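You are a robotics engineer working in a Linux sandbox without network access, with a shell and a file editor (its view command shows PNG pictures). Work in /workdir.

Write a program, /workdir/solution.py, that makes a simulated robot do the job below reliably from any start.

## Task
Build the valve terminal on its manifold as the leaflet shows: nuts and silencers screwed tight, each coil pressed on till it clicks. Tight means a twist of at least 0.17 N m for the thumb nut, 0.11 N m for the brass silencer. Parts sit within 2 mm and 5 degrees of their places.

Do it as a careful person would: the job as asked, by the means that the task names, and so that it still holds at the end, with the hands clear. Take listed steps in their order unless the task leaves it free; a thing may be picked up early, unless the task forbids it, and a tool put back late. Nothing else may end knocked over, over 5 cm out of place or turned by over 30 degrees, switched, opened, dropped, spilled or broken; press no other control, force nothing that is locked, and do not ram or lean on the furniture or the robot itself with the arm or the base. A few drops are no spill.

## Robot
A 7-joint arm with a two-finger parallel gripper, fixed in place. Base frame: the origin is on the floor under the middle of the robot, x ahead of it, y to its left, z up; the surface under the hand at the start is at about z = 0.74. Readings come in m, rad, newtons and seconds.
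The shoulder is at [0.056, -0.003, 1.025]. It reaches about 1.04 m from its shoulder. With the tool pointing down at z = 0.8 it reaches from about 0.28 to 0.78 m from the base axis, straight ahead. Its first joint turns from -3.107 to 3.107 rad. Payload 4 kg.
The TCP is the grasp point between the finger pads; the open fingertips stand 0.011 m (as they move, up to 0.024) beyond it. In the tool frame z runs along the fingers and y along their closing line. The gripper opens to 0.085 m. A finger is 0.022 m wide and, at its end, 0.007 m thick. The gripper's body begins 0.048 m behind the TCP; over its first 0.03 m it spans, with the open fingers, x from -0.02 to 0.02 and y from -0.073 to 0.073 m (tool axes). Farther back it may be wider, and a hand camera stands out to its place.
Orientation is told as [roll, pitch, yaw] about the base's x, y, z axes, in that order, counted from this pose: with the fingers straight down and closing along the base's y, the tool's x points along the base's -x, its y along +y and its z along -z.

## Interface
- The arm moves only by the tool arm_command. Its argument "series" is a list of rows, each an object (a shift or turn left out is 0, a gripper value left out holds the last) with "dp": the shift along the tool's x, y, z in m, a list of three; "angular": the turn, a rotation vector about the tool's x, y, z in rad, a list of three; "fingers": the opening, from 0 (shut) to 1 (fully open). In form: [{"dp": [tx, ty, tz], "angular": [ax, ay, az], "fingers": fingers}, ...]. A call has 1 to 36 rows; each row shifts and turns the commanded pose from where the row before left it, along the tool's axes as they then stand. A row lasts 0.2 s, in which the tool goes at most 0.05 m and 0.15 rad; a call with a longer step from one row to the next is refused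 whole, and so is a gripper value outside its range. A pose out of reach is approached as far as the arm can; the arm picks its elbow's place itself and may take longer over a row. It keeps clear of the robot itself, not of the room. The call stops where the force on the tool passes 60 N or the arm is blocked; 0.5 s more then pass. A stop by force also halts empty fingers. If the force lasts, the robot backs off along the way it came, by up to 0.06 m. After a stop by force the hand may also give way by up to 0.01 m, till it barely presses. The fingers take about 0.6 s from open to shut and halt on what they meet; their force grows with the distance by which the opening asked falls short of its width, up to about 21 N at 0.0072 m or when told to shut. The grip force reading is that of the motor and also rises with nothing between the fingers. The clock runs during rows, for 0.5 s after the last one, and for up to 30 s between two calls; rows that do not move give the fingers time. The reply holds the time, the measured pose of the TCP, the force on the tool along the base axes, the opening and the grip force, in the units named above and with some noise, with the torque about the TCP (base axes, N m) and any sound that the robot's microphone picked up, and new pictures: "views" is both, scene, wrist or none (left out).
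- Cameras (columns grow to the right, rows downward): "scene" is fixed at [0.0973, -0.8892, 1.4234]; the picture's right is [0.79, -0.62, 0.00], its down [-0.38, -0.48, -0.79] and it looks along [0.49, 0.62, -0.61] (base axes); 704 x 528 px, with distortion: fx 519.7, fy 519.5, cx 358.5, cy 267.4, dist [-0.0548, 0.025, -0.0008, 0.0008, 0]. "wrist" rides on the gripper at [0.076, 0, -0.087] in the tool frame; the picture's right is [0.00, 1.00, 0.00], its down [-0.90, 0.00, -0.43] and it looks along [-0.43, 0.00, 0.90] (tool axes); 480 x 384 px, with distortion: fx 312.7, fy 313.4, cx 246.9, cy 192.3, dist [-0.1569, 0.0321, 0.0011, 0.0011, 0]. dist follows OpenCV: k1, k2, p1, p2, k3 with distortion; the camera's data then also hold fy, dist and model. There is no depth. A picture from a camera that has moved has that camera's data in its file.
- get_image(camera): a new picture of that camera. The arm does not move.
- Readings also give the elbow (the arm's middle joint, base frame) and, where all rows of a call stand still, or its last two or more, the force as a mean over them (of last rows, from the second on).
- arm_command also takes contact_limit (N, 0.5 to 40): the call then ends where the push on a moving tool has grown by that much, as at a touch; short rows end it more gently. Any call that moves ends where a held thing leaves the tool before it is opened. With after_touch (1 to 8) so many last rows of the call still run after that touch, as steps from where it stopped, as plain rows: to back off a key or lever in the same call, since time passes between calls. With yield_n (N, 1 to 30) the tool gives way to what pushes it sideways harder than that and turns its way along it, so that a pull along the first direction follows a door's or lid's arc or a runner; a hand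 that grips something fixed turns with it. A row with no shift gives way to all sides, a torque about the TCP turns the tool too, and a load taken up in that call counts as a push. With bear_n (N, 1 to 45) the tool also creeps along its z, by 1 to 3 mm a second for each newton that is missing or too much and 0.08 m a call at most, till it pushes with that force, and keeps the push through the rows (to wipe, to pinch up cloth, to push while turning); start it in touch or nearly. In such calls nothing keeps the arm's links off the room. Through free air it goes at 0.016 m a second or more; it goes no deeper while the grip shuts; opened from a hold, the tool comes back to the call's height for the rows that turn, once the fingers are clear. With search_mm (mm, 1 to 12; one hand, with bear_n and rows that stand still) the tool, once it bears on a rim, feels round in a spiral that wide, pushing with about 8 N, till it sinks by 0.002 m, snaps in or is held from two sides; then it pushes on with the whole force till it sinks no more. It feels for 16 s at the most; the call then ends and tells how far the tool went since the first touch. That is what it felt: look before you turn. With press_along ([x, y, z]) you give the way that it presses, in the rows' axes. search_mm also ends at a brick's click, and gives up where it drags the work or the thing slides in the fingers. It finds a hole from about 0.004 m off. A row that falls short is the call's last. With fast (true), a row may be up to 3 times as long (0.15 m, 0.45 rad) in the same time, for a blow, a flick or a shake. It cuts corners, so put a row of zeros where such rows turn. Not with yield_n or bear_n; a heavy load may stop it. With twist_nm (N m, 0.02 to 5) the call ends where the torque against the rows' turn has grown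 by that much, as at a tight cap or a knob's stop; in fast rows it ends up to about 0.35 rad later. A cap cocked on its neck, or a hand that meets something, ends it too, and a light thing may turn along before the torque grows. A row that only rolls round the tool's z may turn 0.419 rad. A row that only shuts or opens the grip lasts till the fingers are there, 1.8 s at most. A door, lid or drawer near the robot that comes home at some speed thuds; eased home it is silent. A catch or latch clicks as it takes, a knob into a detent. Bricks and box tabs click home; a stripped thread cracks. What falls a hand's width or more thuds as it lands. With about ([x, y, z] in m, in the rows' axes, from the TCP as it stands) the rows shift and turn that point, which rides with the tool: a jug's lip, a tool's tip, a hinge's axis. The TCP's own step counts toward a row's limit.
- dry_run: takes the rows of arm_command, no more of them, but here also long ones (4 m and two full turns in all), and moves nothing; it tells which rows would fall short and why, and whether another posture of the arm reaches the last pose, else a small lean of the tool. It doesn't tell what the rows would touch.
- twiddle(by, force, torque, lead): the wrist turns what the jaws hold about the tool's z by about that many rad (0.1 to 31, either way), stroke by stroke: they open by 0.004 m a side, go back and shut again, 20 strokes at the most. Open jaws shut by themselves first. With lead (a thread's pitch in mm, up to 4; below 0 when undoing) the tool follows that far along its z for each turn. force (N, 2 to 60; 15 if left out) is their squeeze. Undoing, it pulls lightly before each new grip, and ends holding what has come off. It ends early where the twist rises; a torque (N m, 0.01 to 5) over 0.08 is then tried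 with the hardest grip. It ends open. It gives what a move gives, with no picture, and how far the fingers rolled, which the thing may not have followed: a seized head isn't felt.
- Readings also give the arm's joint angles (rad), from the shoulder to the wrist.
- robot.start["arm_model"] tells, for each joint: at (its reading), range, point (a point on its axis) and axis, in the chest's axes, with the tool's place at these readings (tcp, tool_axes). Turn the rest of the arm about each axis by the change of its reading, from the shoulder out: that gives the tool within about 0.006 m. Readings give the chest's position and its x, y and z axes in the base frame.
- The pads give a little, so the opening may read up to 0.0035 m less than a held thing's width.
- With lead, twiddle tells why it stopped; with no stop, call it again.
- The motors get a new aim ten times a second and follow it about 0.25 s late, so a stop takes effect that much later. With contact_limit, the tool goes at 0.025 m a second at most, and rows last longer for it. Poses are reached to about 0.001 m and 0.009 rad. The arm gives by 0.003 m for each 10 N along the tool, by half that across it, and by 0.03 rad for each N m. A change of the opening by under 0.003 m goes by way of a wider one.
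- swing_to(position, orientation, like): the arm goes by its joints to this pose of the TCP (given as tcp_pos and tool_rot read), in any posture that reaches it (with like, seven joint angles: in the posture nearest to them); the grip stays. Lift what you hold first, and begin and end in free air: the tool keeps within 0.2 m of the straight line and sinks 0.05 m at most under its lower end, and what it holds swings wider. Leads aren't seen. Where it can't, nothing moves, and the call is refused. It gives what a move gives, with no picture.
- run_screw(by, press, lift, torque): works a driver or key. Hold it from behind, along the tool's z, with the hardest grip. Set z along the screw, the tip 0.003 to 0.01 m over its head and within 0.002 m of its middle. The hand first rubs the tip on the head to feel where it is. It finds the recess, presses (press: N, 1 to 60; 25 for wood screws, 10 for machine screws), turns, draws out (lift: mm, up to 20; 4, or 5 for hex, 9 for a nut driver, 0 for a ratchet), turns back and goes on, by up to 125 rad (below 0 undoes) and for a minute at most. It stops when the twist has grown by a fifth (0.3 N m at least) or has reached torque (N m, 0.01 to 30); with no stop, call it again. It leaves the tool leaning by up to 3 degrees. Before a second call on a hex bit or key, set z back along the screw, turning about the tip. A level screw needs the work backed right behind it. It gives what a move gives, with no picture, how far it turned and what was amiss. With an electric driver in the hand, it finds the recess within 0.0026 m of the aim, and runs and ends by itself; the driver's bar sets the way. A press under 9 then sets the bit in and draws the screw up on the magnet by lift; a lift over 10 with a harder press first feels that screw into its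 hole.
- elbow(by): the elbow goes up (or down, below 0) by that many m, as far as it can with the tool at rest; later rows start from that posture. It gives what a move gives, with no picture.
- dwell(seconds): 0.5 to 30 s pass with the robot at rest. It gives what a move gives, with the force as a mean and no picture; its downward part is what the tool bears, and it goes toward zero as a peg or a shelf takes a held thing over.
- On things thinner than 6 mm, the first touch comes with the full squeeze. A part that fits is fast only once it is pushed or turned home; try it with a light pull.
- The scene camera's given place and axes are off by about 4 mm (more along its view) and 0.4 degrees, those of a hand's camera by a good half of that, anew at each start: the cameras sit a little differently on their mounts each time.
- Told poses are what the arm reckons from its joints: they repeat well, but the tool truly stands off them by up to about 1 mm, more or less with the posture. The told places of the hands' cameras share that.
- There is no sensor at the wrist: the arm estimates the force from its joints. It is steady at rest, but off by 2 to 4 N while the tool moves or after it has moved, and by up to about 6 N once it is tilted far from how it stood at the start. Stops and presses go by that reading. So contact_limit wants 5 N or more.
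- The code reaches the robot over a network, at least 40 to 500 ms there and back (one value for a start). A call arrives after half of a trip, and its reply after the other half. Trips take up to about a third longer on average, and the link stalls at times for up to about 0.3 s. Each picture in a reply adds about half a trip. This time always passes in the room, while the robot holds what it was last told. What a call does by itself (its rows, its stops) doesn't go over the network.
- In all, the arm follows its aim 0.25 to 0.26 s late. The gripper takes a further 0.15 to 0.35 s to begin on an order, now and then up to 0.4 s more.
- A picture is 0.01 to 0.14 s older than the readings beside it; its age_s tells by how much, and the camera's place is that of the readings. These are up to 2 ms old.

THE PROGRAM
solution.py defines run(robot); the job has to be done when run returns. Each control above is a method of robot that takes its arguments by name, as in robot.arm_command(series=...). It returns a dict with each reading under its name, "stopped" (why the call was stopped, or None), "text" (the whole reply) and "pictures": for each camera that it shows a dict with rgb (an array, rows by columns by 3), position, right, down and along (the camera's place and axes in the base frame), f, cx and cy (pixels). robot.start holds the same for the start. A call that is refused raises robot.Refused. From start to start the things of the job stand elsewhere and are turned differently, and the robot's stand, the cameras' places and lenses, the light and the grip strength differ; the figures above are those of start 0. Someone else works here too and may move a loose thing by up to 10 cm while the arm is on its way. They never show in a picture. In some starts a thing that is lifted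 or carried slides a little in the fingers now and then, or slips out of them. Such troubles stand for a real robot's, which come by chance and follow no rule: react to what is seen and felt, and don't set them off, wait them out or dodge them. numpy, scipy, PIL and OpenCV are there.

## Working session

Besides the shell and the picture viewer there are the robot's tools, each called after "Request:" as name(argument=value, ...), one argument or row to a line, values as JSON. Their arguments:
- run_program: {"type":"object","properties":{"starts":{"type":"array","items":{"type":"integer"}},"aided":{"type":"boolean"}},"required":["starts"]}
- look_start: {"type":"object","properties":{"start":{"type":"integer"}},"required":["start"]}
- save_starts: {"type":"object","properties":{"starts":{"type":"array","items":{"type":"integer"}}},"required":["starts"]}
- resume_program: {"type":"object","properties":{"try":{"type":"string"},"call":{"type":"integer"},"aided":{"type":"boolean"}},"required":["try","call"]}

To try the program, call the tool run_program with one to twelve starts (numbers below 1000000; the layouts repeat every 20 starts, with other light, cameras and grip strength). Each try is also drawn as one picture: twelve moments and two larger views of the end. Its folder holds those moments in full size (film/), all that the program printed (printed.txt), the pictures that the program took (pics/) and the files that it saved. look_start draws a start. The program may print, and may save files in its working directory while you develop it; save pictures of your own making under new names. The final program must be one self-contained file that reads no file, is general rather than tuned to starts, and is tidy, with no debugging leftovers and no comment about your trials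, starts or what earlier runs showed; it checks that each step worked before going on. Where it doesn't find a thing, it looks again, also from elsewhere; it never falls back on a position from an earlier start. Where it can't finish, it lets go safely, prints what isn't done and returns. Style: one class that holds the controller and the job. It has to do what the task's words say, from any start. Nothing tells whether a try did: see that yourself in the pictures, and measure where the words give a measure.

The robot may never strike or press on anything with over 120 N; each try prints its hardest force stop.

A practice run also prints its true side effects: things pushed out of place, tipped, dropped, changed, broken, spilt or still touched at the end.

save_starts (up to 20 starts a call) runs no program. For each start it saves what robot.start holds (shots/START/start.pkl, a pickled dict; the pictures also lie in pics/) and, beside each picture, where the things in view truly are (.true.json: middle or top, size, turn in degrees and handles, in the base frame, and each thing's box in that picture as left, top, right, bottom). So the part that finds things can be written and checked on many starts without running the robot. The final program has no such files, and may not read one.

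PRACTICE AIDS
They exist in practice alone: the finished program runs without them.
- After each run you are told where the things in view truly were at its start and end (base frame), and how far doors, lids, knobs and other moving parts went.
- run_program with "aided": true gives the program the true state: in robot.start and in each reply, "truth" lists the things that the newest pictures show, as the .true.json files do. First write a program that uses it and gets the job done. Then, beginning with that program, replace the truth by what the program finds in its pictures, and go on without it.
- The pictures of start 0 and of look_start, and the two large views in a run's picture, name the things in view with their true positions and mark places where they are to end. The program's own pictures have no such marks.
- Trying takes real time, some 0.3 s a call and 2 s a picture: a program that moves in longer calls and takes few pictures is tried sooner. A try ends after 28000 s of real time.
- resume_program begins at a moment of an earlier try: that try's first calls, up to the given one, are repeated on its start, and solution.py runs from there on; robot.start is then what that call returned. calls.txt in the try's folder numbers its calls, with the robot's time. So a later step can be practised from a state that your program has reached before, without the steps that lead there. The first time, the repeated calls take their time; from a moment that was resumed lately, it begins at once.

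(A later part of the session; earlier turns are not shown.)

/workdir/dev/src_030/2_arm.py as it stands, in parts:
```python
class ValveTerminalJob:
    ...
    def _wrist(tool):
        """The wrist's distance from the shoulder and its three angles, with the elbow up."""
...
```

View /tmp/endA.png

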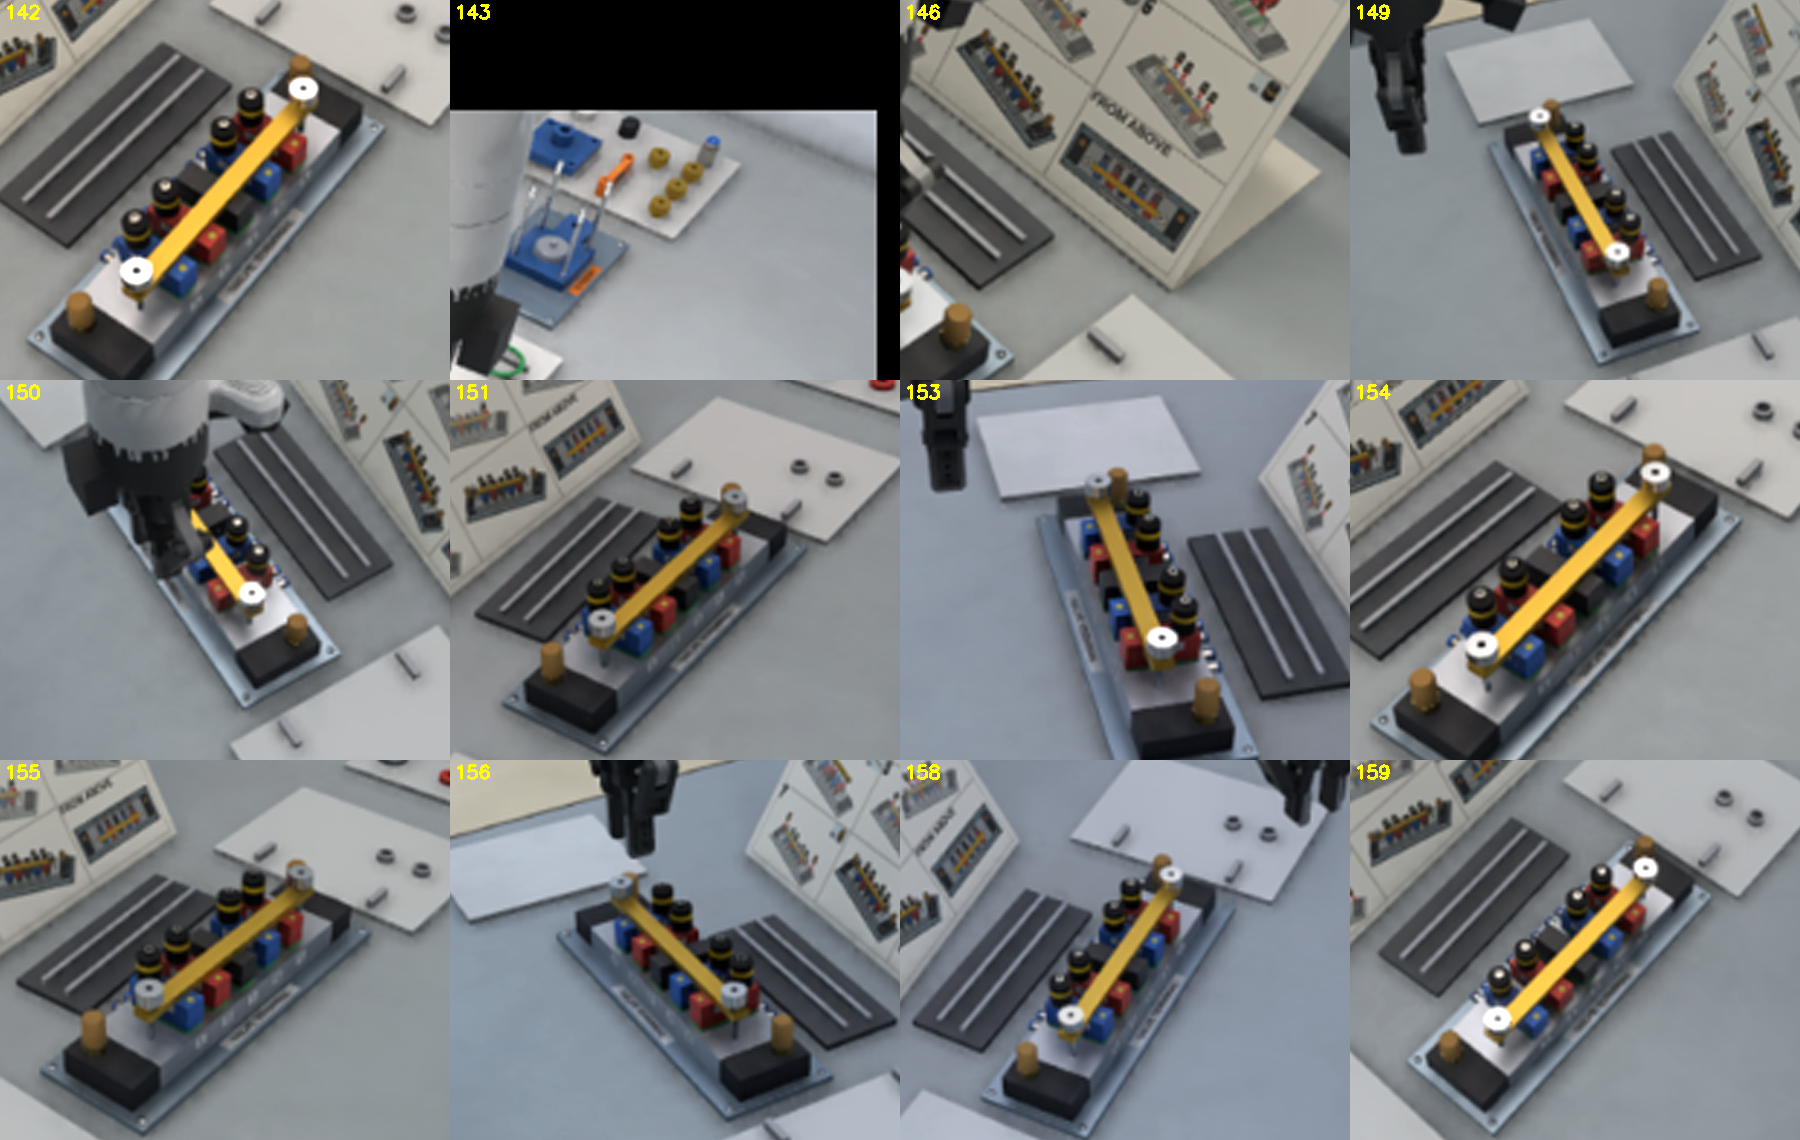

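View /tmp/endB.png

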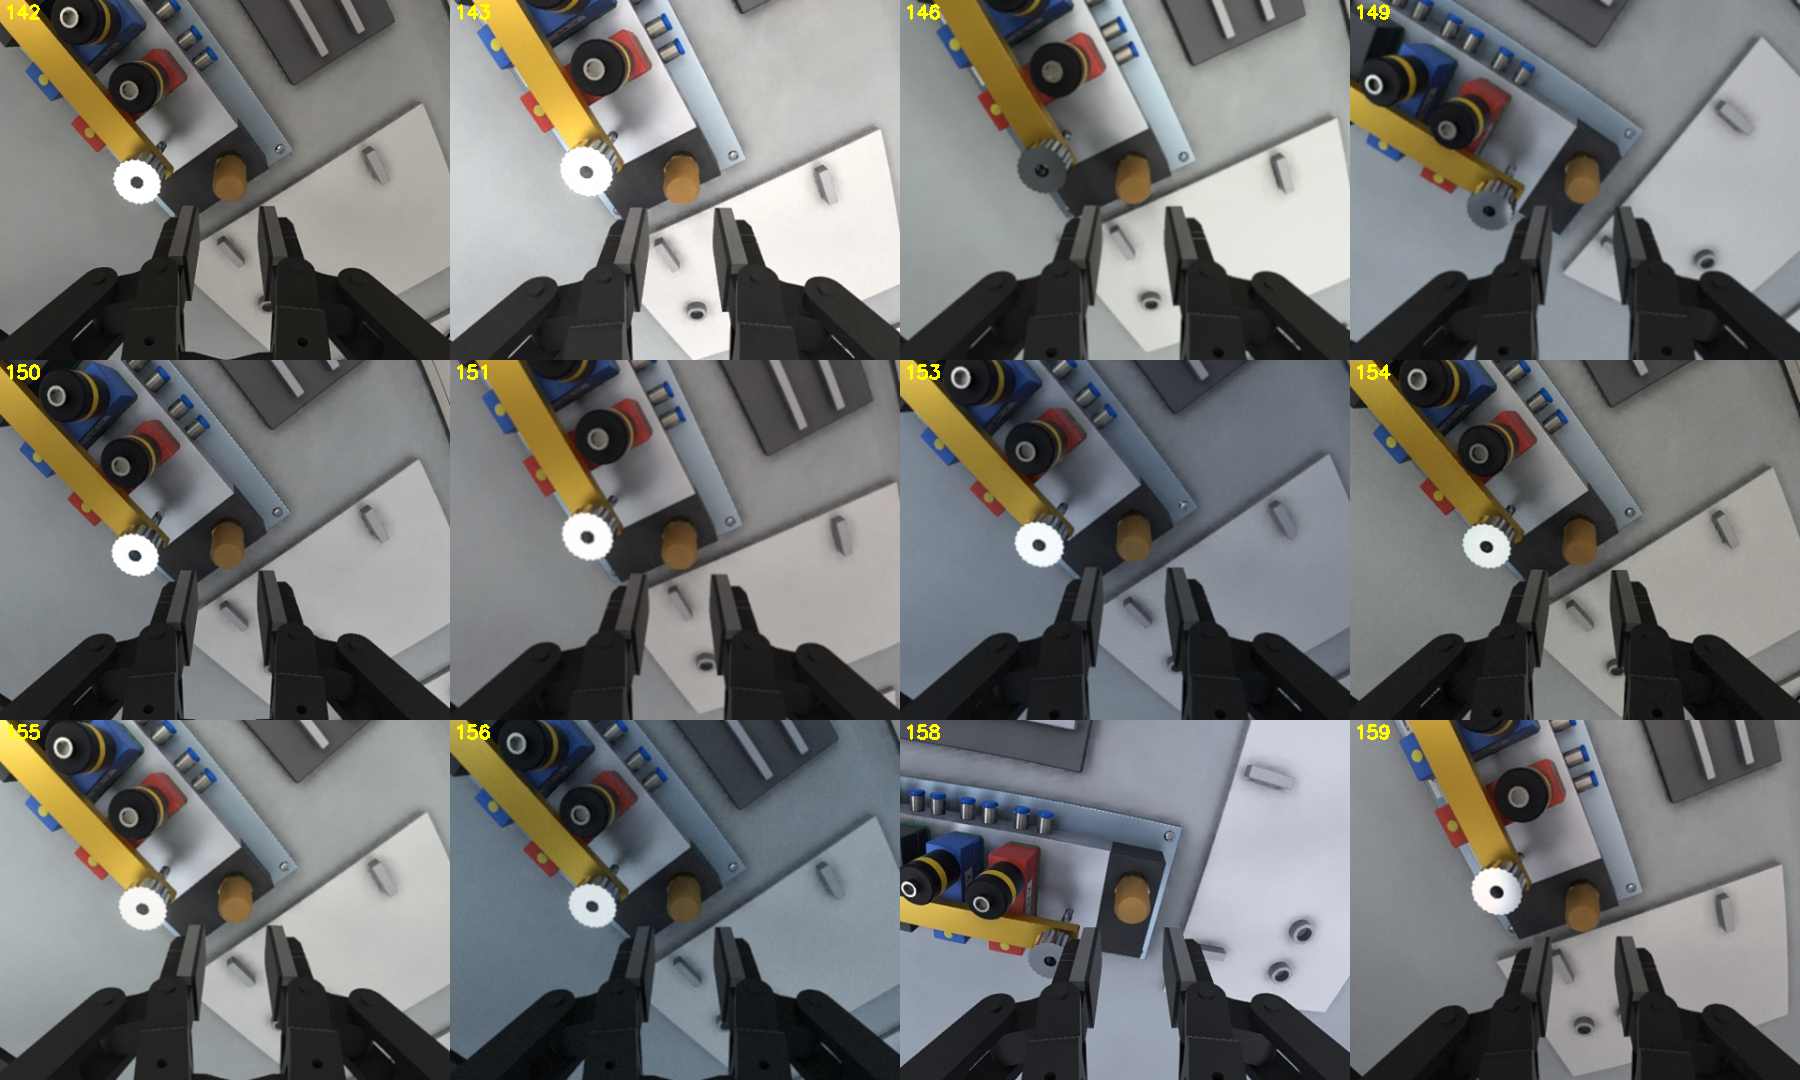

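```bash
cd /workdir; export OMP_NUM_THREADS=1; python3 - <<'E'
import cv2,glob,json,numpy as np
rows=[]
for n in (143,146,150):
    r=f'runs/030_start{n}'
    L=[l.split() for l in open(r+'/calls.txt')]
    G=[i for i,l in enumerate(L) if l[3]=='get_image']; TW=[i for i,l in enumerate(L) if l[3]=='twiddle']
    fs=sorted(glob.glob(r+'/pics/*_wrist.png'),key=lambda f:int(f.split('/')[-1].split('_')[0]))[-len(G):]
    k=next(q for q,i in enumerate(G) if i>TW[-2])
    last=cv2.imread(sorted(glob.glob(r+'/film/*'))[-1])
    rows.append(np.hstack([cv2.resize(last,(614,384)),cv2.imread(fs[k]),cv2.imread(fs[-2])]))
cv2.imwrite('/tmp/endC.png',np.vstack(rows))
E
```

```text
(no output)
```

View /tmp/endC.png

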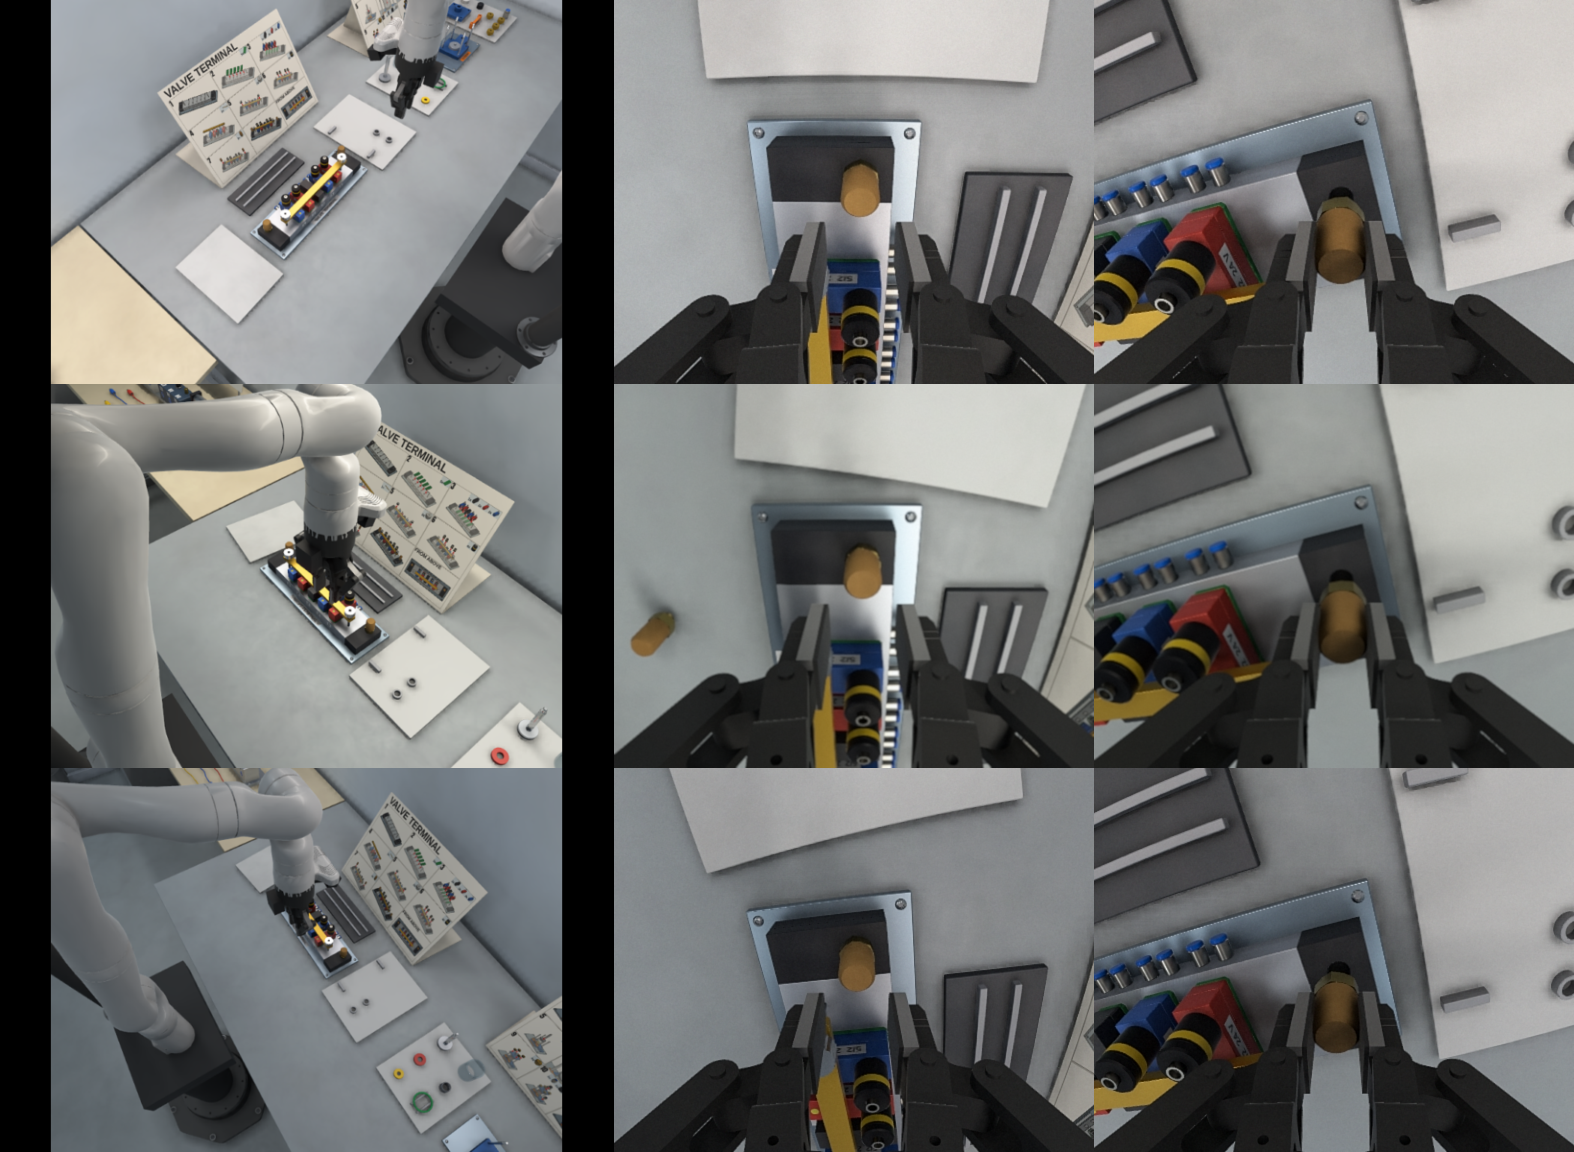

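Request:
run_program(
  starts=[160,161,162,163,164,165,166,167,168,171,172,177],
)

```text
start 160: the program ran to its end; ended at 1479 s after 797 calls; force stops 0; side effects: none; picture: runs/031_start160/film.png
truly, at the start (base frame, m): seal plate middle [0.679, -0.097, 0.758], turned -90.0 degrees; seal plate middle [0.679, -0.14, 0.758], turned -90.0 degrees; seal plate middle [0.679, -0.183, 0.758], turned -90.0 degrees; seal plate middle [0.679, -0.226, 0.758], turned -90.0 degrees; seal plate middle [0.679, -0.269, 0.758], turned -90.0 degrees; blue valve middle [0.383, -0.09, 0.763], turned 145.0 degrees; red valve middle [0.398, 0.128, 0.763], turned -47.0 degrees; blanking block middle [0.447, 0.034, 0.757], turned 105.0 degrees; blue valve middle [0.767, 0.162, 0.763], turned 152.0 degrees; red valve middle [0.493, 0.113, 0.771], turned 125.0 degrees; clamp bar middle [0.595, -0.412, 0.762], turned 0.0 degrees; thumb nut middle [0.754, -0.572, 0.749], turned 130.0 degrees; thumb nut middle [0.497, -0.553, 0.757], turned -93.0 degrees; solenoid coil middle [0.786, -0.407, 0.753], turned 131.0 degrees; solenoid coil middle [0.644, -0.337, 0.753], turned -137.0 degrees; solenoid coil middle [0.33, -0.326, 0.753], turned 37.0 degrees
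truly, at the end (base frame, m): seal plate middle [0.56, -0.152, 0.776], turned -90.0 degrees; seal plate middle [0.56, -0.114, 0.776], turned -90.0 degrees; seal plate middle [0.56, -0.228, 0.776], turned -90.0 degrees; blue valve middle [0.56, -0.114, 0.801], turned -90.0 degrees; red valve middle [0.561, -0.266, 0.801], turned -90.0 degrees; blanking block middle [0.56, -0.19, 0.791], turned 90.0 degrees; blue valve middle [0.56, -0.228, 0.801], turned -90.0 degrees; red valve middle [0.56, -0.152, 0.801], turned -90.0 degrees; clamp bar middle [0.55, -0.19, 0.808], turned -90.0 degrees; thumb nut middle [0.55, -0.08, 0.82], turned -29.0 degrees; thumb nut middle [0.55, -0.3, 0.821], turned 169.0 degrees; solenoid coil middle [0.579, -0.227, 0.818], turned -81.0 degrees; solenoid coil middle [0.579, -0.114, 0.817], turned -117.0 degrees; solenoid coil middle [0.579, -0.152, 0.817], turned 27.0 degrees; solenoid coil middle [0.58, -0.266, 0.818], turned 59.0 degrees; brass silencer middle [0.578, -0.042, 0.788], turned 105.0 degrees
The valve terminal is built.

start 161: the program ran to its end; ended at 1486 s after 799 calls; force stops 0; side effects: none; picture: runs/031_start161/film.png
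truly, at the start (base frame, m): seal plate middle [0.693, 0.244, 0.758], turned -92.0 degrees; seal plate middle [0.691, 0.201, 0.758], turned -92.0 degrees; seal plate middle [0.69, 0.158, 0.758], turned -92.0 degrees; seal plate middle [0.689, 0.115, 0.758], turned -92.0 degrees; seal plate middle [0.688, 0.072, 0.758], turned -92.0 degrees; blue valve middle [0.502, 0.551, 0.768], turned 35.0 degrees; red valve middle [0.447, 0.285, 0.763], turned 79.0 degrees; blanking block middle [0.598, 0.35, 0.761], turned 41.0 degrees; blue valve middle [0.577, 0.58, 0.763], turned -85.0 degrees; red valve middle [0.681, 0.392, 0.769], turned -32.0 degrees; clamp bar middle [0.595, -0.066, 0.762], turned -1.0 degrees; thumb nut middle [0.398, -0.222, 0.749], turned 10.0 degrees; thumb nut middle [0.75, -0.167, 0.749], turned 99.0 degrees; solenoid coil middle [0.647, -0.1, 0.761], turned -37.0 degrees; solenoid coil middle [0.374, -0.142, 0.753], turned 112.0 degrees; solenoid coil middle [0.522, -0.029, 0.755], turned -132.0 degrees
truly, at the end (base frame, m): seal plate middle [0.56, 0.236, 0.776], turned -90.0 degrees; seal plate middle [0.56, 0.198, 0.776], turned -90.0 degrees; seal plate middle [0.56, 0.16, 0.776], turned -90.0 degrees; seal plate middle [0.56, 0.122, 0.776], turned -90.0 degrees; seal plate middle [0.56, 0.084, 0.776], turned -90.0 degrees; blue valve middle [0.56, 0.236, 0.801], turned -90.0 degrees; red valve middle [0.56, 0.198, 0.801], turned -90.0 degrees; blanking block middle [0.56, 0.16, 0.791], turned 90.0 degrees; blue valve middle [0.56, 0.122, 0.801], turned -90.0 degrees; red valve middle [0.56, 0.085, 0.801], turned -90.0 degrees; clamp bar middle [0.55, 0.16, 0.808], turned 90.0 degrees; thumb nut middle [0.55, 0.27, 0.821], turned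 -66.0 degrees; thumb nut middle [0.55, 0.05, 0.821], turned 106.0 degrees; solenoid coil middle [0.579, 0.236, 0.817], turned -46.0 degrees; solenoid coil middle [0.579, 0.122, 0.817], turned 145.0 degrees; solenoid coil middle [0.579, 0.085, 0.817], turned -150.0 degrees
The blue valve slipped out of the fingers; looking for it.
The red valve slipped out of the fingers; looking for it.
The thumb nut slipped out of the fingers; looking for it.
The valve terminal is built.

start 162: the program ran to its end; ended at 1549 s after 775 calls; force stops 0; side effects: none; picture: runs/031_start162/film.png
truly, at the start (base frame, m): seal plate middle [0.69, 0.222, 0.758], turned -92.0 degrees; seal plate middle [0.689, 0.179, 0.758], turned -92.0 degrees; seal plate middle [0.687, 0.136, 0.758], turned -92.0 degrees; seal plate middle [0.686, 0.093, 0.758], turned -92.0 degrees; seal plate middle [0.685, 0.05, 0.758], turned -92.0 degrees; blue valve middle [0.369, 0.383, 0.763], turned 143.0 degrees; red valve middle [0.712, 0.298, 0.763], turned 97.0 degrees; blanking block middle [0.504, 0.265, 0.761], turned 0.0 degrees; blue valve middle [0.437, 0.251, 0.763], turned 176.0 degrees; red valve middle [0.545, 0.532, 0.771], turned 68.0 degrees; clamp bar middle [0.595, -0.062, 0.762], turned 0.0 degrees; thumb nut middle [0.423, -0.131, 0.749], turned -4.0 degrees; thumb nut middle [0.728, -0.022, 0.749], turned 136.0 degrees; solenoid coil middle [0.385, -0.077, 0.753], turned -150.0 degrees; solenoid coil middle [0.474, -0.182, 0.761], turned 7.0 degrees; solenoid coil middle [0.616, 0.045, 0.761], turned -92.0 degrees
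truly, at the end (base frame, m): seal plate middle [0.56, 0.236, 0.776], turned -90.0 degrees; seal plate middle [0.56, 0.16, 0.776], turned -90.0 degrees; seal plate middle [0.56, 0.198, 0.776], turned -90.0 degrees; seal plate middle [0.56, 0.122, 0.776], turned -90.0 degrees; seal plate middle [0.56, 0.084, 0.776], turned -90.0 degrees; blue valve middle [0.56, 0.123, 0.801], turned -90.0 degrees; red valve middle [0.56, 0.199, 0.801], turned -90.0 degrees; blanking block middle [0.56, 0.161, 0.791], turned 90.0 degrees; blue valve middle [0.56, 0.236, 0.801], turned -90.0 degrees; red valve middle [0.56, 0.084, 0.801], turned -89.0 degrees; clamp bar middle [0.549, 0.161, 0.808], turned 90.0 degrees; thumb nut middle [0.55, 0.27, 0.82], turned -148.0 degrees; thumb nut middle [0.55, 0.05, 0.821], turned 156.0 degrees; solenoid coil middle [0.579, 0.199, 0.817], turned -69.0 degrees; solenoid coil middle [0.579, 0.123, 0.818], turned 27.0 degrees; solenoid coil middle [0.579, 0.236, 0.817], turned -93.0 degrees
The valve terminal is built.

start 163: the program ran to its end; ended at 1631 s after 801 calls; force stops 0; side effects: none; picture: runs/031_start163/film.png
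truly, at the start (base frame, m): seal plate middle [0.695, 0.324, 0.758], turned -90.0 degrees; seal plate middle [0.696, 0.281, 0.758], turned -90.0 degrees; seal plate middle [0.696, 0.238, 0.758], turned -90.0 degrees; seal plate middle [0.696, 0.195, 0.758], turned -90.0 degrees; seal plate middle [0.697, 0.152, 0.758], turned -90.0 degrees; blue valve middle [0.686, 0.59, 0.763], turned -98.0 degrees; red valve middle [0.39, 0.387, 0.763], turned 157.0 degrees; blanking block middle [0.546, 0.46, 0.761], turned -171.0 degrees; blue valve middle [0.536, 0.541, 0.771], turned -165.0 degrees; red valve middle [0.438, 0.225, 0.763], turned 154.0 degrees; clamp bar middle [0.595, -0.012, 0.762], turned 0.0 degrees; thumb nut middle [0.715, -0.189, 0.752], turned -178.0 degrees; thumb nut middle [0.391, -0.114, 0.749], turned -58.0 degrees; solenoid coil middle [0.457, -0.198, 0.753], turned 0.0 degrees; solenoid coil middle [0.803, -0.125, 0.753], turned 10.0 degrees; solenoid coil middle [0.568, 0.019, 0.756], turned -47.0 degrees
truly, at the end (base frame, m): seal plate middle [0.56, 0.134, 0.776], turned 90.0 degrees; seal plate middle [0.56, 0.248, 0.776], turned -90.0 degrees; seal plate middle [0.56, 0.172, 0.776], turned -90.0 degrees; seal plate middle [0.56, 0.21, 0.776], turned -90.0 degrees; blue valve middle [0.56, 0.172, 0.801], turned -90.0 degrees; red valve middle [0.56, 0.134, 0.801], turned -90.0 degrees; blanking block middle [0.56, 0.21, 0.791], turned -90.0 degrees; blue valve middle [0.56, 0.286, 0.801], turned -90.0 degrees; red valve middle [0.56, 0.248, 0.801], turned -90.0 degrees; clamp bar middle [0.549, 0.209, 0.808], turned 90.0 degrees; thumb nut middle [0.55, 0.32, 0.82], turned -135.0 degrees; thumb nut middle [0.55, 0.1, 0.821],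 turned -147.0 degrees; solenoid coil middle [0.579, 0.248, 0.817], turned 81.0 degrees; solenoid coil middle [0.579, 0.172, 0.818], turned 147.0 degrees; solenoid coil middle [0.579, 0.134, 0.818], turned -17.0 degrees; solenoid coil middle [0.579, 0.286, 0.817], turned -11.0 degrees
The valve terminal is built.

start 164: the program ran to its end; ended at 1485 s after 768 calls; force stops 0; side effects: none; picture: runs/031_start164/film.png
truly, at the start (base frame, m): seal plate middle [0.691, 0.134, 0.758], turned -87.0 degrees; seal plate middle [0.694, 0.091, 0.758], turned -87.0 degrees; seal plate middle [0.696, 0.048, 0.758], turned -87.0 degrees; seal plate middle [0.699, 0.005, 0.758], turned -87.0 degrees; seal plate middle [0.701, -0.038, 0.758], turned -87.0 degrees; blue valve middle [0.433, 0.321, 0.763], turned -143.0 degrees; red valve middle [0.655, 0.511, 0.763], turned -107.0 degrees; blanking block middle [0.482, 0.433, 0.761], turned -102.0 degrees; blue valve middle [0.792, 0.411, 0.763], turned 84.0 degrees; red valve middle [0.686, 0.253, 0.763], turned 110.0 degrees; clamp bar middle [0.595, -0.112, 0.762], turned 0.0 degrees; thumb nut middle [0.592, -0.262, 0.757], turned -31.0 degrees; thumb nut middle [0.639, -0.196, 0.757], turned -167.0 degrees; solenoid coil middle [0.793, -0.245, 0.753], turned 75.0 degrees; solenoid coil middle [0.42, -0.269, 0.753], turned 93.0 degrees; solenoid coil middle [0.798, -0.201, 0.753], turned -118.0 degrees
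truly, at the end (base frame, m): seal plate middle [0.56, 0.186, 0.776], turned -90.0 degrees; seal plate middle [0.56, 0.149, 0.776], turned -90.0 degrees; seal plate middle [0.56, 0.11, 0.776], turned -90.0 degrees; seal plate middle [0.56, 0.072, 0.776], turned -90.0 degrees; seal plate middle [0.56, 0.034, 0.776], turned 90.0 degrees; blue valve middle [0.56, 0.186, 0.801], turned -90.0 degrees; red valve middle [0.56, 0.034, 0.801], turned -90.0 degrees; blanking block middle [0.56, 0.11, 0.791], turned -90.0 degrees; blue valve middle [0.56, 0.072, 0.801], turned -90.0 degrees; red valve middle [0.56, 0.148, 0.801], turned -90.0 degrees; clamp bar middle [0.55, 0.11, 0.808], turned 90.0 degrees; thumb nut middle [0.55, 0.22, 0.821], turned 109.0 degrees; thumb nut middle [0.55, 0.0, 0.822], turned -136.0 degrees; solenoid coil middle [0.579, 0.035, 0.818], turned 61.0 degrees; solenoid coil middle [0.579, 0.149, 0.818], turned -174.0 degrees; solenoid coil middle [0.579, 0.072, 0.818], turned -136.0 degrees
The valve terminal is built.

start 165: the program ran to its end; ended at 1446 s after 703 calls; force stops 0; side effects: none; picture: runs/031_start165/film.png
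truly, at the start (base frame, m): seal plate middle [0.684, 0.317, 0.758], turned -91.0 degrees; seal plate middle [0.683, 0.274, 0.758], turned -91.0 degrees; seal plate middle [0.682, 0.231, 0.758], turned -91.0 degrees; seal plate middle [0.681, 0.188, 0.758], turned -91.0 degrees; seal plate middle [0.681, 0.146, 0.758], turned -91.0 degrees; blue valve middle [0.61, 0.474, 0.771], turned 103.0 degrees; red valve middle [0.341, 0.211, 0.763], turned 70.0 degrees; blanking block middle [0.646, 0.388, 0.757], turned 83.0 degrees; blue valve middle [0.722, 0.405, 0.763], turned -16.0 degrees; red valve middle [0.367, 0.531, 0.763], turned -119.0 degrees; clamp bar middle [0.595, -0.012, 0.762], turned 0.0 degrees; thumb nut middle [0.557, -0.059, 0.757], turned -147.0 degrees; thumb nut middle [0.42, -0.087, 0.749], turned 9.0 degrees; solenoid coil middle [0.637, -0.19, 0.753], turned -3.0 degrees; solenoid coil middle [0.42, -0.251, 0.753], turned -116.0 degrees; solenoid coil middle [0.762, -0.21, 0.753], turned 165.0 degrees
truly, at the end (base frame, m): seal plate middle [0.56, 0.248, 0.776], turned -90.0 degrees; seal plate middle [0.56, 0.21, 0.776], turned -90.0 degrees; blue valve middle [0.559, 0.286, 0.801], turned -90.0 degrees; red valve middle [0.56, 0.248, 0.801], turned -90.0 degrees; blanking block middle [0.56, 0.21, 0.791], turned 90.0 degrees; blue valve middle [0.56, 0.172, 0.801], turned -90.0 degrees; red valve middle [0.56, 0.134, 0.801], turned -90.0 degrees; clamp bar middle [0.549, 0.211, 0.808], turned 90.0 degrees; thumb nut middle [0.55, 0.1, 0.821], turned 169.0 degrees; thumb nut middle [0.55, 0.32, 0.82], turned 121.0 degrees; solenoid coil middle [0.579, 0.172, 0.818], turned -75.0 degrees; solenoid coil middle [0.579, 0.134, 0.818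], turned 112.0 degrees; brass silencer middle [0.578, 0.062, 0.788], turned 33.0 degrees; brass silencer middle [0.578, 0.358, 0.788], turned -52.0 degrees; fittings board middle [0.595, -0.08, 0.749], turned -90.0 degrees; seal rest middle [0.682, 0.232, 0.748], turned -91.0 degrees
The valve terminal is built.

start 166: the program ran to its end; ended at 1483 s after 830 calls; force stops 0; side effects: none; picture: runs/031_start166/film.png
truly, at the start (base frame, m): seal plate middle [0.683, 0.296, 0.758], turned -90.0 degrees; seal plate middle [0.683, 0.253, 0.758], turned -90.0 degrees; seal plate middle [0.683, 0.21, 0.758], turned -90.0 degrees; seal plate middle [0.683, 0.167, 0.758], turned -90.0 degrees; seal plate middle [0.683, 0.124, 0.758], turned -90.0 degrees; blue valve middle [0.486, 0.164, 0.768], turned -147.0 degrees; red valve middle [0.54, 0.586, 0.768], turned -30.0 degrees; blanking block middle [0.688, 0.573, 0.758], turned 17.0 degrees; blue valve middle [0.484, 0.451, 0.768], turned 134.0 degrees; red valve middle [0.426, 0.224, 0.763], turned -19.0 degrees; clamp bar middle [0.605, -0.004, 0.762], turned 1.0 degrees; thumb nut middle [0.505, 0.099, 0.757], turned 85.0 degrees; thumb nut middle [0.37, 0.212, 0.749], turned -99.0 degrees; solenoid coil middle [0.396, 0.086, 0.753], turned 24.0 degrees; solenoid coil middle [0.613, -0.048, 0.761], turned -61.0 degrees; solenoid coil middle [0.751, -0.046, 0.751], turned -87.0 degrees
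truly, at the end (base frame, m): seal plate middle [0.56, 0.248, 0.776], turned -90.0 degrees; seal plate middle [0.56, 0.21, 0.776], turned -90.0 degrees; seal plate middle [0.56, 0.172, 0.776], turned -90.0 degrees; seal plate middle [0.56, 0.134, 0.776], turned -91.0 degrees; blue valve middle [0.56, 0.286, 0.801], turned -90.0 degrees; red valve middle [0.56, 0.134, 0.801], turned -90.0 degrees; blanking block middle [0.56, 0.21, 0.791], turned -90.0 degrees; blue valve middle [0.56, 0.172, 0.801], turned -90.0 degrees; red valve middle [0.56, 0.248, 0.801], turned -90.0 degrees; clamp bar middle [0.549, 0.211, 0.808], turned 90.0 degrees; thumb nut middle [0.55, 0.1, 0.821], turned -15.0 degrees; thumb nut middle [0.55, 0.32, 0.82], turned -19.0 degrees; solenoid coil middle [0.579, 0.286, 0.817], turned 3.0 degrees; solenoid coil middle [0.579, 0.248, 0.817], turned 10.0 degrees; solenoid coil middle [0.579, 0.134, 0.818], turned -53.0 degrees; solenoid coil middle [0.579, 0.172, 0.818], turned -88.0 degrees
The valve terminal is built.

start 167: the program ran to its end; ended at 1445 s after 779 calls; force stops 0; side effects: none; picture: runs/031_start167/film.png
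truly, at the start (base frame, m): seal plate middle [0.682, 0.371, 0.758], turned -89.0 degrees; seal plate middle [0.682, 0.328, 0.758], turned -89.0 degrees; seal plate middle [0.682, 0.285, 0.758], turned -89.0 degrees; seal plate middle [0.683, 0.242, 0.758], turned -89.0 degrees; seal plate middle [0.683, 0.199, 0.758], turned -89.0 degrees; blue valve middle [0.476, 0.654, 0.763], turned 167.0 degrees; red valve middle [0.342, 0.542, 0.763], turned -72.0 degrees; blanking block middle [0.776, 0.532, 0.753], turned 154.0 degrees; blue valve middle [0.722, 0.455, 0.763], turned -1.0 degrees; red valve middle [0.484, 0.365, 0.768], turned 121.0 degrees; clamp bar middle [0.595, 0.038, 0.762], turned 0.0 degrees; thumb nut middle [0.398, 0.107, 0.749], turned 119.0 degrees; thumb nut middle [0.757, -0.141, 0.749], turned -129.0 degrees; solenoid coil middle [0.428, 0.227, 0.753], turned 26.0 degrees; solenoid coil middle [0.363, -0.04, 0.753], turned 52.0 degrees; solenoid coil middle [0.714, 0.139, 0.753], turned -67.0 degrees
truly, at the end (base frame, m): seal plate middle [0.56, 0.337, 0.776], turned 90.0 degrees; seal plate middle [0.56, 0.299, 0.776], turned -90.0 degrees; seal plate middle [0.56, 0.261, 0.776], turned -90.0 degrees; blue valve middle [0.56, 0.222, 0.801], turned -90.0 degrees; red valve middle [0.56, 0.185, 0.801], turned -90.0 degrees; blanking block middle [0.56, 0.26, 0.791], turned -90.0 degrees; blue valve middle [0.56, 0.336, 0.801], turned -91.0 degrees; red valve middle [0.56, 0.299, 0.801], turned -90.0 degrees; clamp bar middle [0.551, 0.26, 0.808], turned 90.0 degrees; thumb nut middle [0.55, 0.15, 0.82], turned -4.0 degrees; thumb nut middle [0.55, 0.37, 0.821], turned -119.0 degrees; solenoid coil middle [0.579, 0.336, 0.818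], turned -10.0 degrees; solenoid coil middle [0.579, 0.222, 0.817], turned 55.0 degrees; solenoid coil middle [0.579, 0.298, 0.818], turned -47.0 degrees; solenoid coil middle [0.579, 0.184, 0.817], turned -145.0 degrees; brass silencer middle [0.578, 0.408, 0.788], turned -140.0 degrees
The valve terminal is built.

start 168: the program ran to its end; ended at 1453 s after 771 calls; force stops 0; side effects: none; picture: runs/031_start168/film.png
truly, at the start (base frame, m): seal plate middle [0.692, 0.288, 0.758], turned -94.0 degrees; seal plate middle [0.689, 0.246, 0.758], turned -94.0 degrees; seal plate middle [0.686, 0.203, 0.758], turned -94.0 degrees; seal plate middle [0.683, 0.16, 0.758], turned -94.0 degrees; seal plate middle [0.68, 0.117, 0.758], turned -94.0 degrees; blue valve middle [0.468, 0.561, 0.771], turned -35.0 degrees; red valve middle [0.662, 0.39, 0.763], turned 88.0 degrees; blanking block middle [0.379, 0.327, 0.753], turned 15.0 degrees; blue valve middle [0.548, 0.517, 0.771], turned 19.0 degrees; red valve middle [0.761, 0.538, 0.763], turned -102.0 degrees; clamp bar middle [0.595, -0.012, 0.762], turned 0.0 degrees; thumb nut middle [0.704, 0.049, 0.749], turned -67.0 degrees; thumb nut middle [0.384, 0.176, 0.749], turned -49.0 degrees; solenoid coil middle [0.774, -0.124, 0.753], turned 55.0 degrees; solenoid coil middle [0.486, -0.139, 0.761], turned 19.0 degrees; solenoid coil middle [0.809, -0.062, 0.753], turned 40.0 degrees
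truly, at the end (base frame, m): seal plate middle [0.56, 0.286, 0.776], turned -90.0 degrees; seal plate middle [0.56, 0.248, 0.776], turned -90.0 degrees; seal plate middle [0.56, 0.21, 0.776], turned -90.0 degrees; seal plate middle [0.56, 0.172, 0.776], turned -90.0 degrees; blue valve middle [0.56, 0.172, 0.801], turned -90.0 degrees; red valve middle [0.56, 0.248, 0.801], turned -90.0 degrees; blanking block middle [0.56, 0.21, 0.791], turned 90.0 degrees; blue valve middle [0.56, 0.286, 0.801], turned -90.0 degrees; red valve middle [0.56, 0.134, 0.801], turned -90.0 degrees; clamp bar middle [0.549, 0.21, 0.808], turned 90.0 degrees; thumb nut middle [0.55, 0.1, 0.821], turned -173.0 degrees; thumb nut middle [0.55, 0.32, 0.82], turned 14.0 degrees; solenoid coil middle [0.579, 0.172, 0.818], turned 172.0 degrees; solenoid coil middle [0.579, 0.286, 0.817], turned 40.0 degrees; solenoid coil middle [0.579, 0.134, 0.818], turned -123.0 degrees; solenoid coil middle [0.579, 0.248, 0.817], turned -54.0 degrees
The valve terminal is built.

start 171: the program ran to its end; ended at 1563 s after 852 calls; force stops 0; side effects: none; picture: runs/031_start171/film.png
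truly, at the start (base frame, m): seal plate middle [0.68, 0.275, 0.758], turned -86.0 degrees; seal plate middle [0.683, 0.232, 0.758], turned -86.0 degrees; seal plate middle [0.686, 0.189, 0.758], turned -86.0 degrees; seal plate middle [0.689, 0.146, 0.758], turned -86.0 degrees; seal plate middle [0.692, 0.103, 0.758], turned -86.0 degrees; blue valve middle [0.615, 0.609, 0.768], turned -67.0 degrees; red valve middle [0.697, 0.378, 0.763], turned 180.0 degrees; blanking block middle [0.455, 0.279, 0.753], turned 108.0 degrees; blue valve middle [0.482, 0.397, 0.768], turned -114.0 degrees; red valve middle [0.816, 0.452, 0.763], turned 5.0 degrees; clamp bar middle [0.615, -0.006, 0.762], turned 0.0 degrees; thumb nut middle [0.476, -0.151, 0.752], turned 92.0 degrees; thumb nut middle [0.405, 0.185, 0.749], turned 133.0 degrees; solenoid coil middle [0.476, 0.231, 0.751], turned 71.0 degrees; solenoid coil middle [0.488, 0.154, 0.751], turned -90.0 degrees; solenoid coil middle [0.47, -0.058, 0.751], turned 90.0 degrees
truly, at the end (base frame, m): seal plate middle [0.56, 0.248, 0.776], turned -90.0 degrees; seal plate middle [0.56, 0.21, 0.776], turned -90.0 degrees; seal plate middle [0.559, 0.172, 0.776], turned -90.0 degrees; seal plate middle [0.56, 0.134, 0.776], turned -90.0 degrees; blue valve middle [0.56, 0.172, 0.801], turned -90.0 degrees; red valve middle [0.56, 0.248, 0.801], turned -90.0 degrees; blanking block middle [0.56, 0.21, 0.791], turned 90.0 degrees; blue valve middle [0.56, 0.286, 0.801], turned -90.0 degrees; red valve middle [0.56, 0.134, 0.801], turned -90.0 degrees; clamp bar middle [0.549, 0.21, 0.808], turned 90.0 degrees; thumb nut middle [0.55, 0.1, 0.821], turned -8.0 degrees; solenoid coil middle [0.579, 0.248, 0.817],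 turned 174.0 degrees; solenoid coil middle [0.579, 0.172, 0.818], turned -58.0 degrees; solenoid coil middle [0.579, 0.134, 0.818], turned -178.0 degrees; solenoid coil middle [0.579, 0.286, 0.817], turned 154.0 degrees; brass silencer middle [0.578, 0.062, 0.788], turned 168.0 degrees
The thumb nut slipped out of the fingers; looking for it.
The valve terminal is built.

start 172: the program ran to its end; ended at 1675 s after 849 calls; force stops 0; side effects: none; picture: runs/031_start172/film.png
truly, at the start (base frame, m): seal plate middle [0.687, 0.28, 0.758], turned -89.0 degrees; seal plate middle [0.688, 0.237, 0.758], turned -89.0 degrees; seal plate middle [0.688, 0.194, 0.758], turned -89.0 degrees; seal plate middle [0.689, 0.151, 0.758], turned -89.0 degrees; seal plate middle [0.69, 0.108, 0.758], turned -89.0 degrees; blue valve middle [0.585, 0.623, 0.763], turned 124.0 degrees; red valve middle [0.459, 0.318, 0.763], turned -141.0 degrees; blanking block middle [0.681, 0.36, 0.753], turned 133.0 degrees; blue valve middle [0.634, 0.485, 0.771], turned -151.0 degrees; red valve middle [0.529, 0.415, 0.771], turned -121.0 degrees; clamp bar middle [0.595, -0.012, 0.762], turned 0.0 degrees; thumb nut middle [0.503, -0.053, 0.757], turned -38.0 degrees; thumb nut middle [0.335, 0.01, 0.749], turned -144.0 degrees; solenoid coil middle [0.765, -0.201, 0.753], turned -101.0 degrees; solenoid coil middle [0.473, -0.149, 0.761], turned -86.0 degrees; solenoid coil middle [0.661, 0.051, 0.753], turned 42.0 degrees
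truly, at the end (base frame, m): seal plate middle [0.56, 0.286, 0.776], turned -90.0 degrees; seal plate middle [0.56, 0.248, 0.776], turned -90.0 degrees; seal plate middle [0.56, 0.21, 0.776], turned -90.0 degrees; seal plate middle [0.56, 0.172, 0.776], turned -90.0 degrees; seal plate middle [0.56, 0.134, 0.776], turned -90.0 degrees; blue valve middle [0.56, 0.172, 0.801], turned -90.0 degrees; red valve middle [0.56, 0.248, 0.801], turned -90.0 degrees; blanking block middle [0.56, 0.21, 0.791], turned 90.0 degrees; blue valve middle [0.56, 0.286, 0.801], turned -90.0 degrees; red valve middle [0.56, 0.134, 0.801], turned -90.0 degrees; clamp bar middle [0.549, 0.211, 0.808], turned 90.0 degrees; thumb nut middle [0.55, 0.1, 0.821], turned -70.0 degrees; thumb nut middle [0.55, 0.32, 0.82], turned -60.0 degrees; solenoid coil middle [0.579, 0.173, 0.818], turned -175.0 degrees; solenoid coil middle [0.579, 0.248, 0.817], turned 0.0 degrees; solenoid coil middle [0.579, 0.286, 0.817], turned 32.0 degrees
The brass silencer slipped out of the fingers; looking for it.
The brass silencer slipped out of the fingers; looking for it.
The valve terminal is built.

start 177: the program ran to its end; ended at 1509 s after 783 calls; force stops 0; side effects: none; picture: runs/031_start177/film.png
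truly, at the start (base frame, m): seal plate middle [0.688, 0.275, 0.758], turned -86.0 degrees; seal plate middle [0.691, 0.232, 0.758], turned -86.0 degrees; seal plate middle [0.693, 0.189, 0.758], turned -86.0 degrees; seal plate middle [0.696, 0.147, 0.758], turned -86.0 degrees; seal plate middle [0.699, 0.104, 0.758], turned -86.0 degrees; blue valve middle [0.383, 0.441, 0.763], turned -120.0 degrees; red valve middle [0.753, 0.544, 0.763], turned 178.0 degrees; blanking block middle [0.728, 0.453, 0.753], turned -169.0 degrees; blue valve middle [0.439, 0.234, 0.763], turned 46.0 degrees; red valve middle [0.705, 0.613, 0.763], turned 5.0 degrees; clamp bar middle [0.595, -0.012, 0.762], turned 0.0 degrees; thumb nut middle [0.774, -0.127, 0.749], turned -77.0 degrees; thumb nut middle [0.763, -0.053, 0.749], turned -43.0 degrees; solenoid coil middle [0.337, -0.087, 0.753], turned -34.0 degrees; solenoid coil middle [0.509, 0.069, 0.761], turned -77.0 degrees; solenoid coil middle [0.614, -0.076, 0.761], turned -88.0 degrees
truly, at the end (base frame, m): seal plate middle [0.56, 0.248, 0.776], turned -90.0 degrees; seal plate middle [0.56, 0.172, 0.776], turned -90.0 degrees; seal plate middle [0.56, 0.135, 0.776], turned -90.0 degrees; blue valve middle [0.56, 0.172, 0.801], turned -90.0 degrees; red valve middle [0.56, 0.134, 0.801], turned -90.0 degrees; blanking block middle [0.56, 0.21, 0.791], turned -90.0 degrees; blue valve middle [0.56, 0.286, 0.801], turned -90.0 degrees; red valve middle [0.56, 0.248, 0.801], turned -90.0 degrees; clamp bar middle [0.549, 0.211, 0.808], turned 90.0 degrees; thumb nut middle [0.55, 0.1, 0.821], turned -67.0 degrees; solenoid coil middle [0.579, 0.134, 0.818], turned 40.0 degrees; solenoid coil middle [0.578, 0.286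, 0.817], turned -78.0 degrees; solenoid coil middle [0.579, 0.172, 0.818], turned -87.0 degrees; solenoid coil middle [0.579, 0.249, 0.817], turned 153.0 degrees; brass silencer middle [0.578, 0.062, 0.788], turned -126.0 degrees; fittings board middle [0.595, -0.08, 0.749], turned -90.0 degrees
The valve terminal is built.
```

```bash
cd /workdir && cmp solution.py dev/clean_030.py && echo same && ls -d runs/031_* && ls runs/031_160* && ls runs/031_160*/film && ls runs/031_160*/pics | tail -8
```

```text
same
runs/031_start160
runs/031_start161
runs/031_start162
runs/031_start163
runs/031_start164
runs/031_start165
runs/031_start166
runs/031_start167
runs/031_start168
runs/031_start171
runs/031_start172
runs/031_start177ls: cannot access 'runs/031_160*': No such file or directory
```

```bash
cd /workdir && ls runs/031_start160 && ls runs/031_start160/film && ls runs/031_start160/pics | tail -8 && for d in runs/031_*; do echo $d; tail -3 $d/printed.txt; done
```

```text
calls.txt
film
film.png
pics
printed.txt
solution.py
00_0s.png
01_35s.png
02_112s.png
03_158s.png
04_244s.png
05_345s.png
06_534s.png
07_736s.png
08_913s.png
09_1073s.png
10_1323s.png
11_1479s.png
792_wrist.json
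792_wrist.png
795_wrist.json
795_wrist.png
802_wrist.json
802_wrist.png
856_wrist.json
856_wrist.png
runs/031_start160
The valve terminal is built.
runs/031_start161
The red valve slipped out of the fingers; looking for it.
The thumb nut slipped out of the fingers; looking for it.
The valve terminal is built.
runs/031_start162
The valve terminal is built.
runs/031_start163
The valve terminal is built.
runs/031_start164
The valve terminal is built.
runs/031_start165
The valve terminal is built.
runs/031_start166
The valve terminal is built.
runs/031_start167
The valve terminal is built.
runs/031_start168
The valve terminal is built.
runs/031_start171
The thumb nut slipped out of the fingers; looking for it.
The valve terminal is built.
runs/031_start172
The brass silencer slipped out of the fingers; looking for it.
The brass silencer slipped out of the fingers; looking for it.
The valve terminal is built.
runs/031_start177
The valve terminal is built.
```

```bash
cd /workdir && python3 -c "
from PIL import Image
import glob
print(Image.open('runs/031_start160/film.png').size, Image.open('runs/031_start160/film/11_1479s.png').size)
"
```

```text
(1280, 1000) (640, 400)
```

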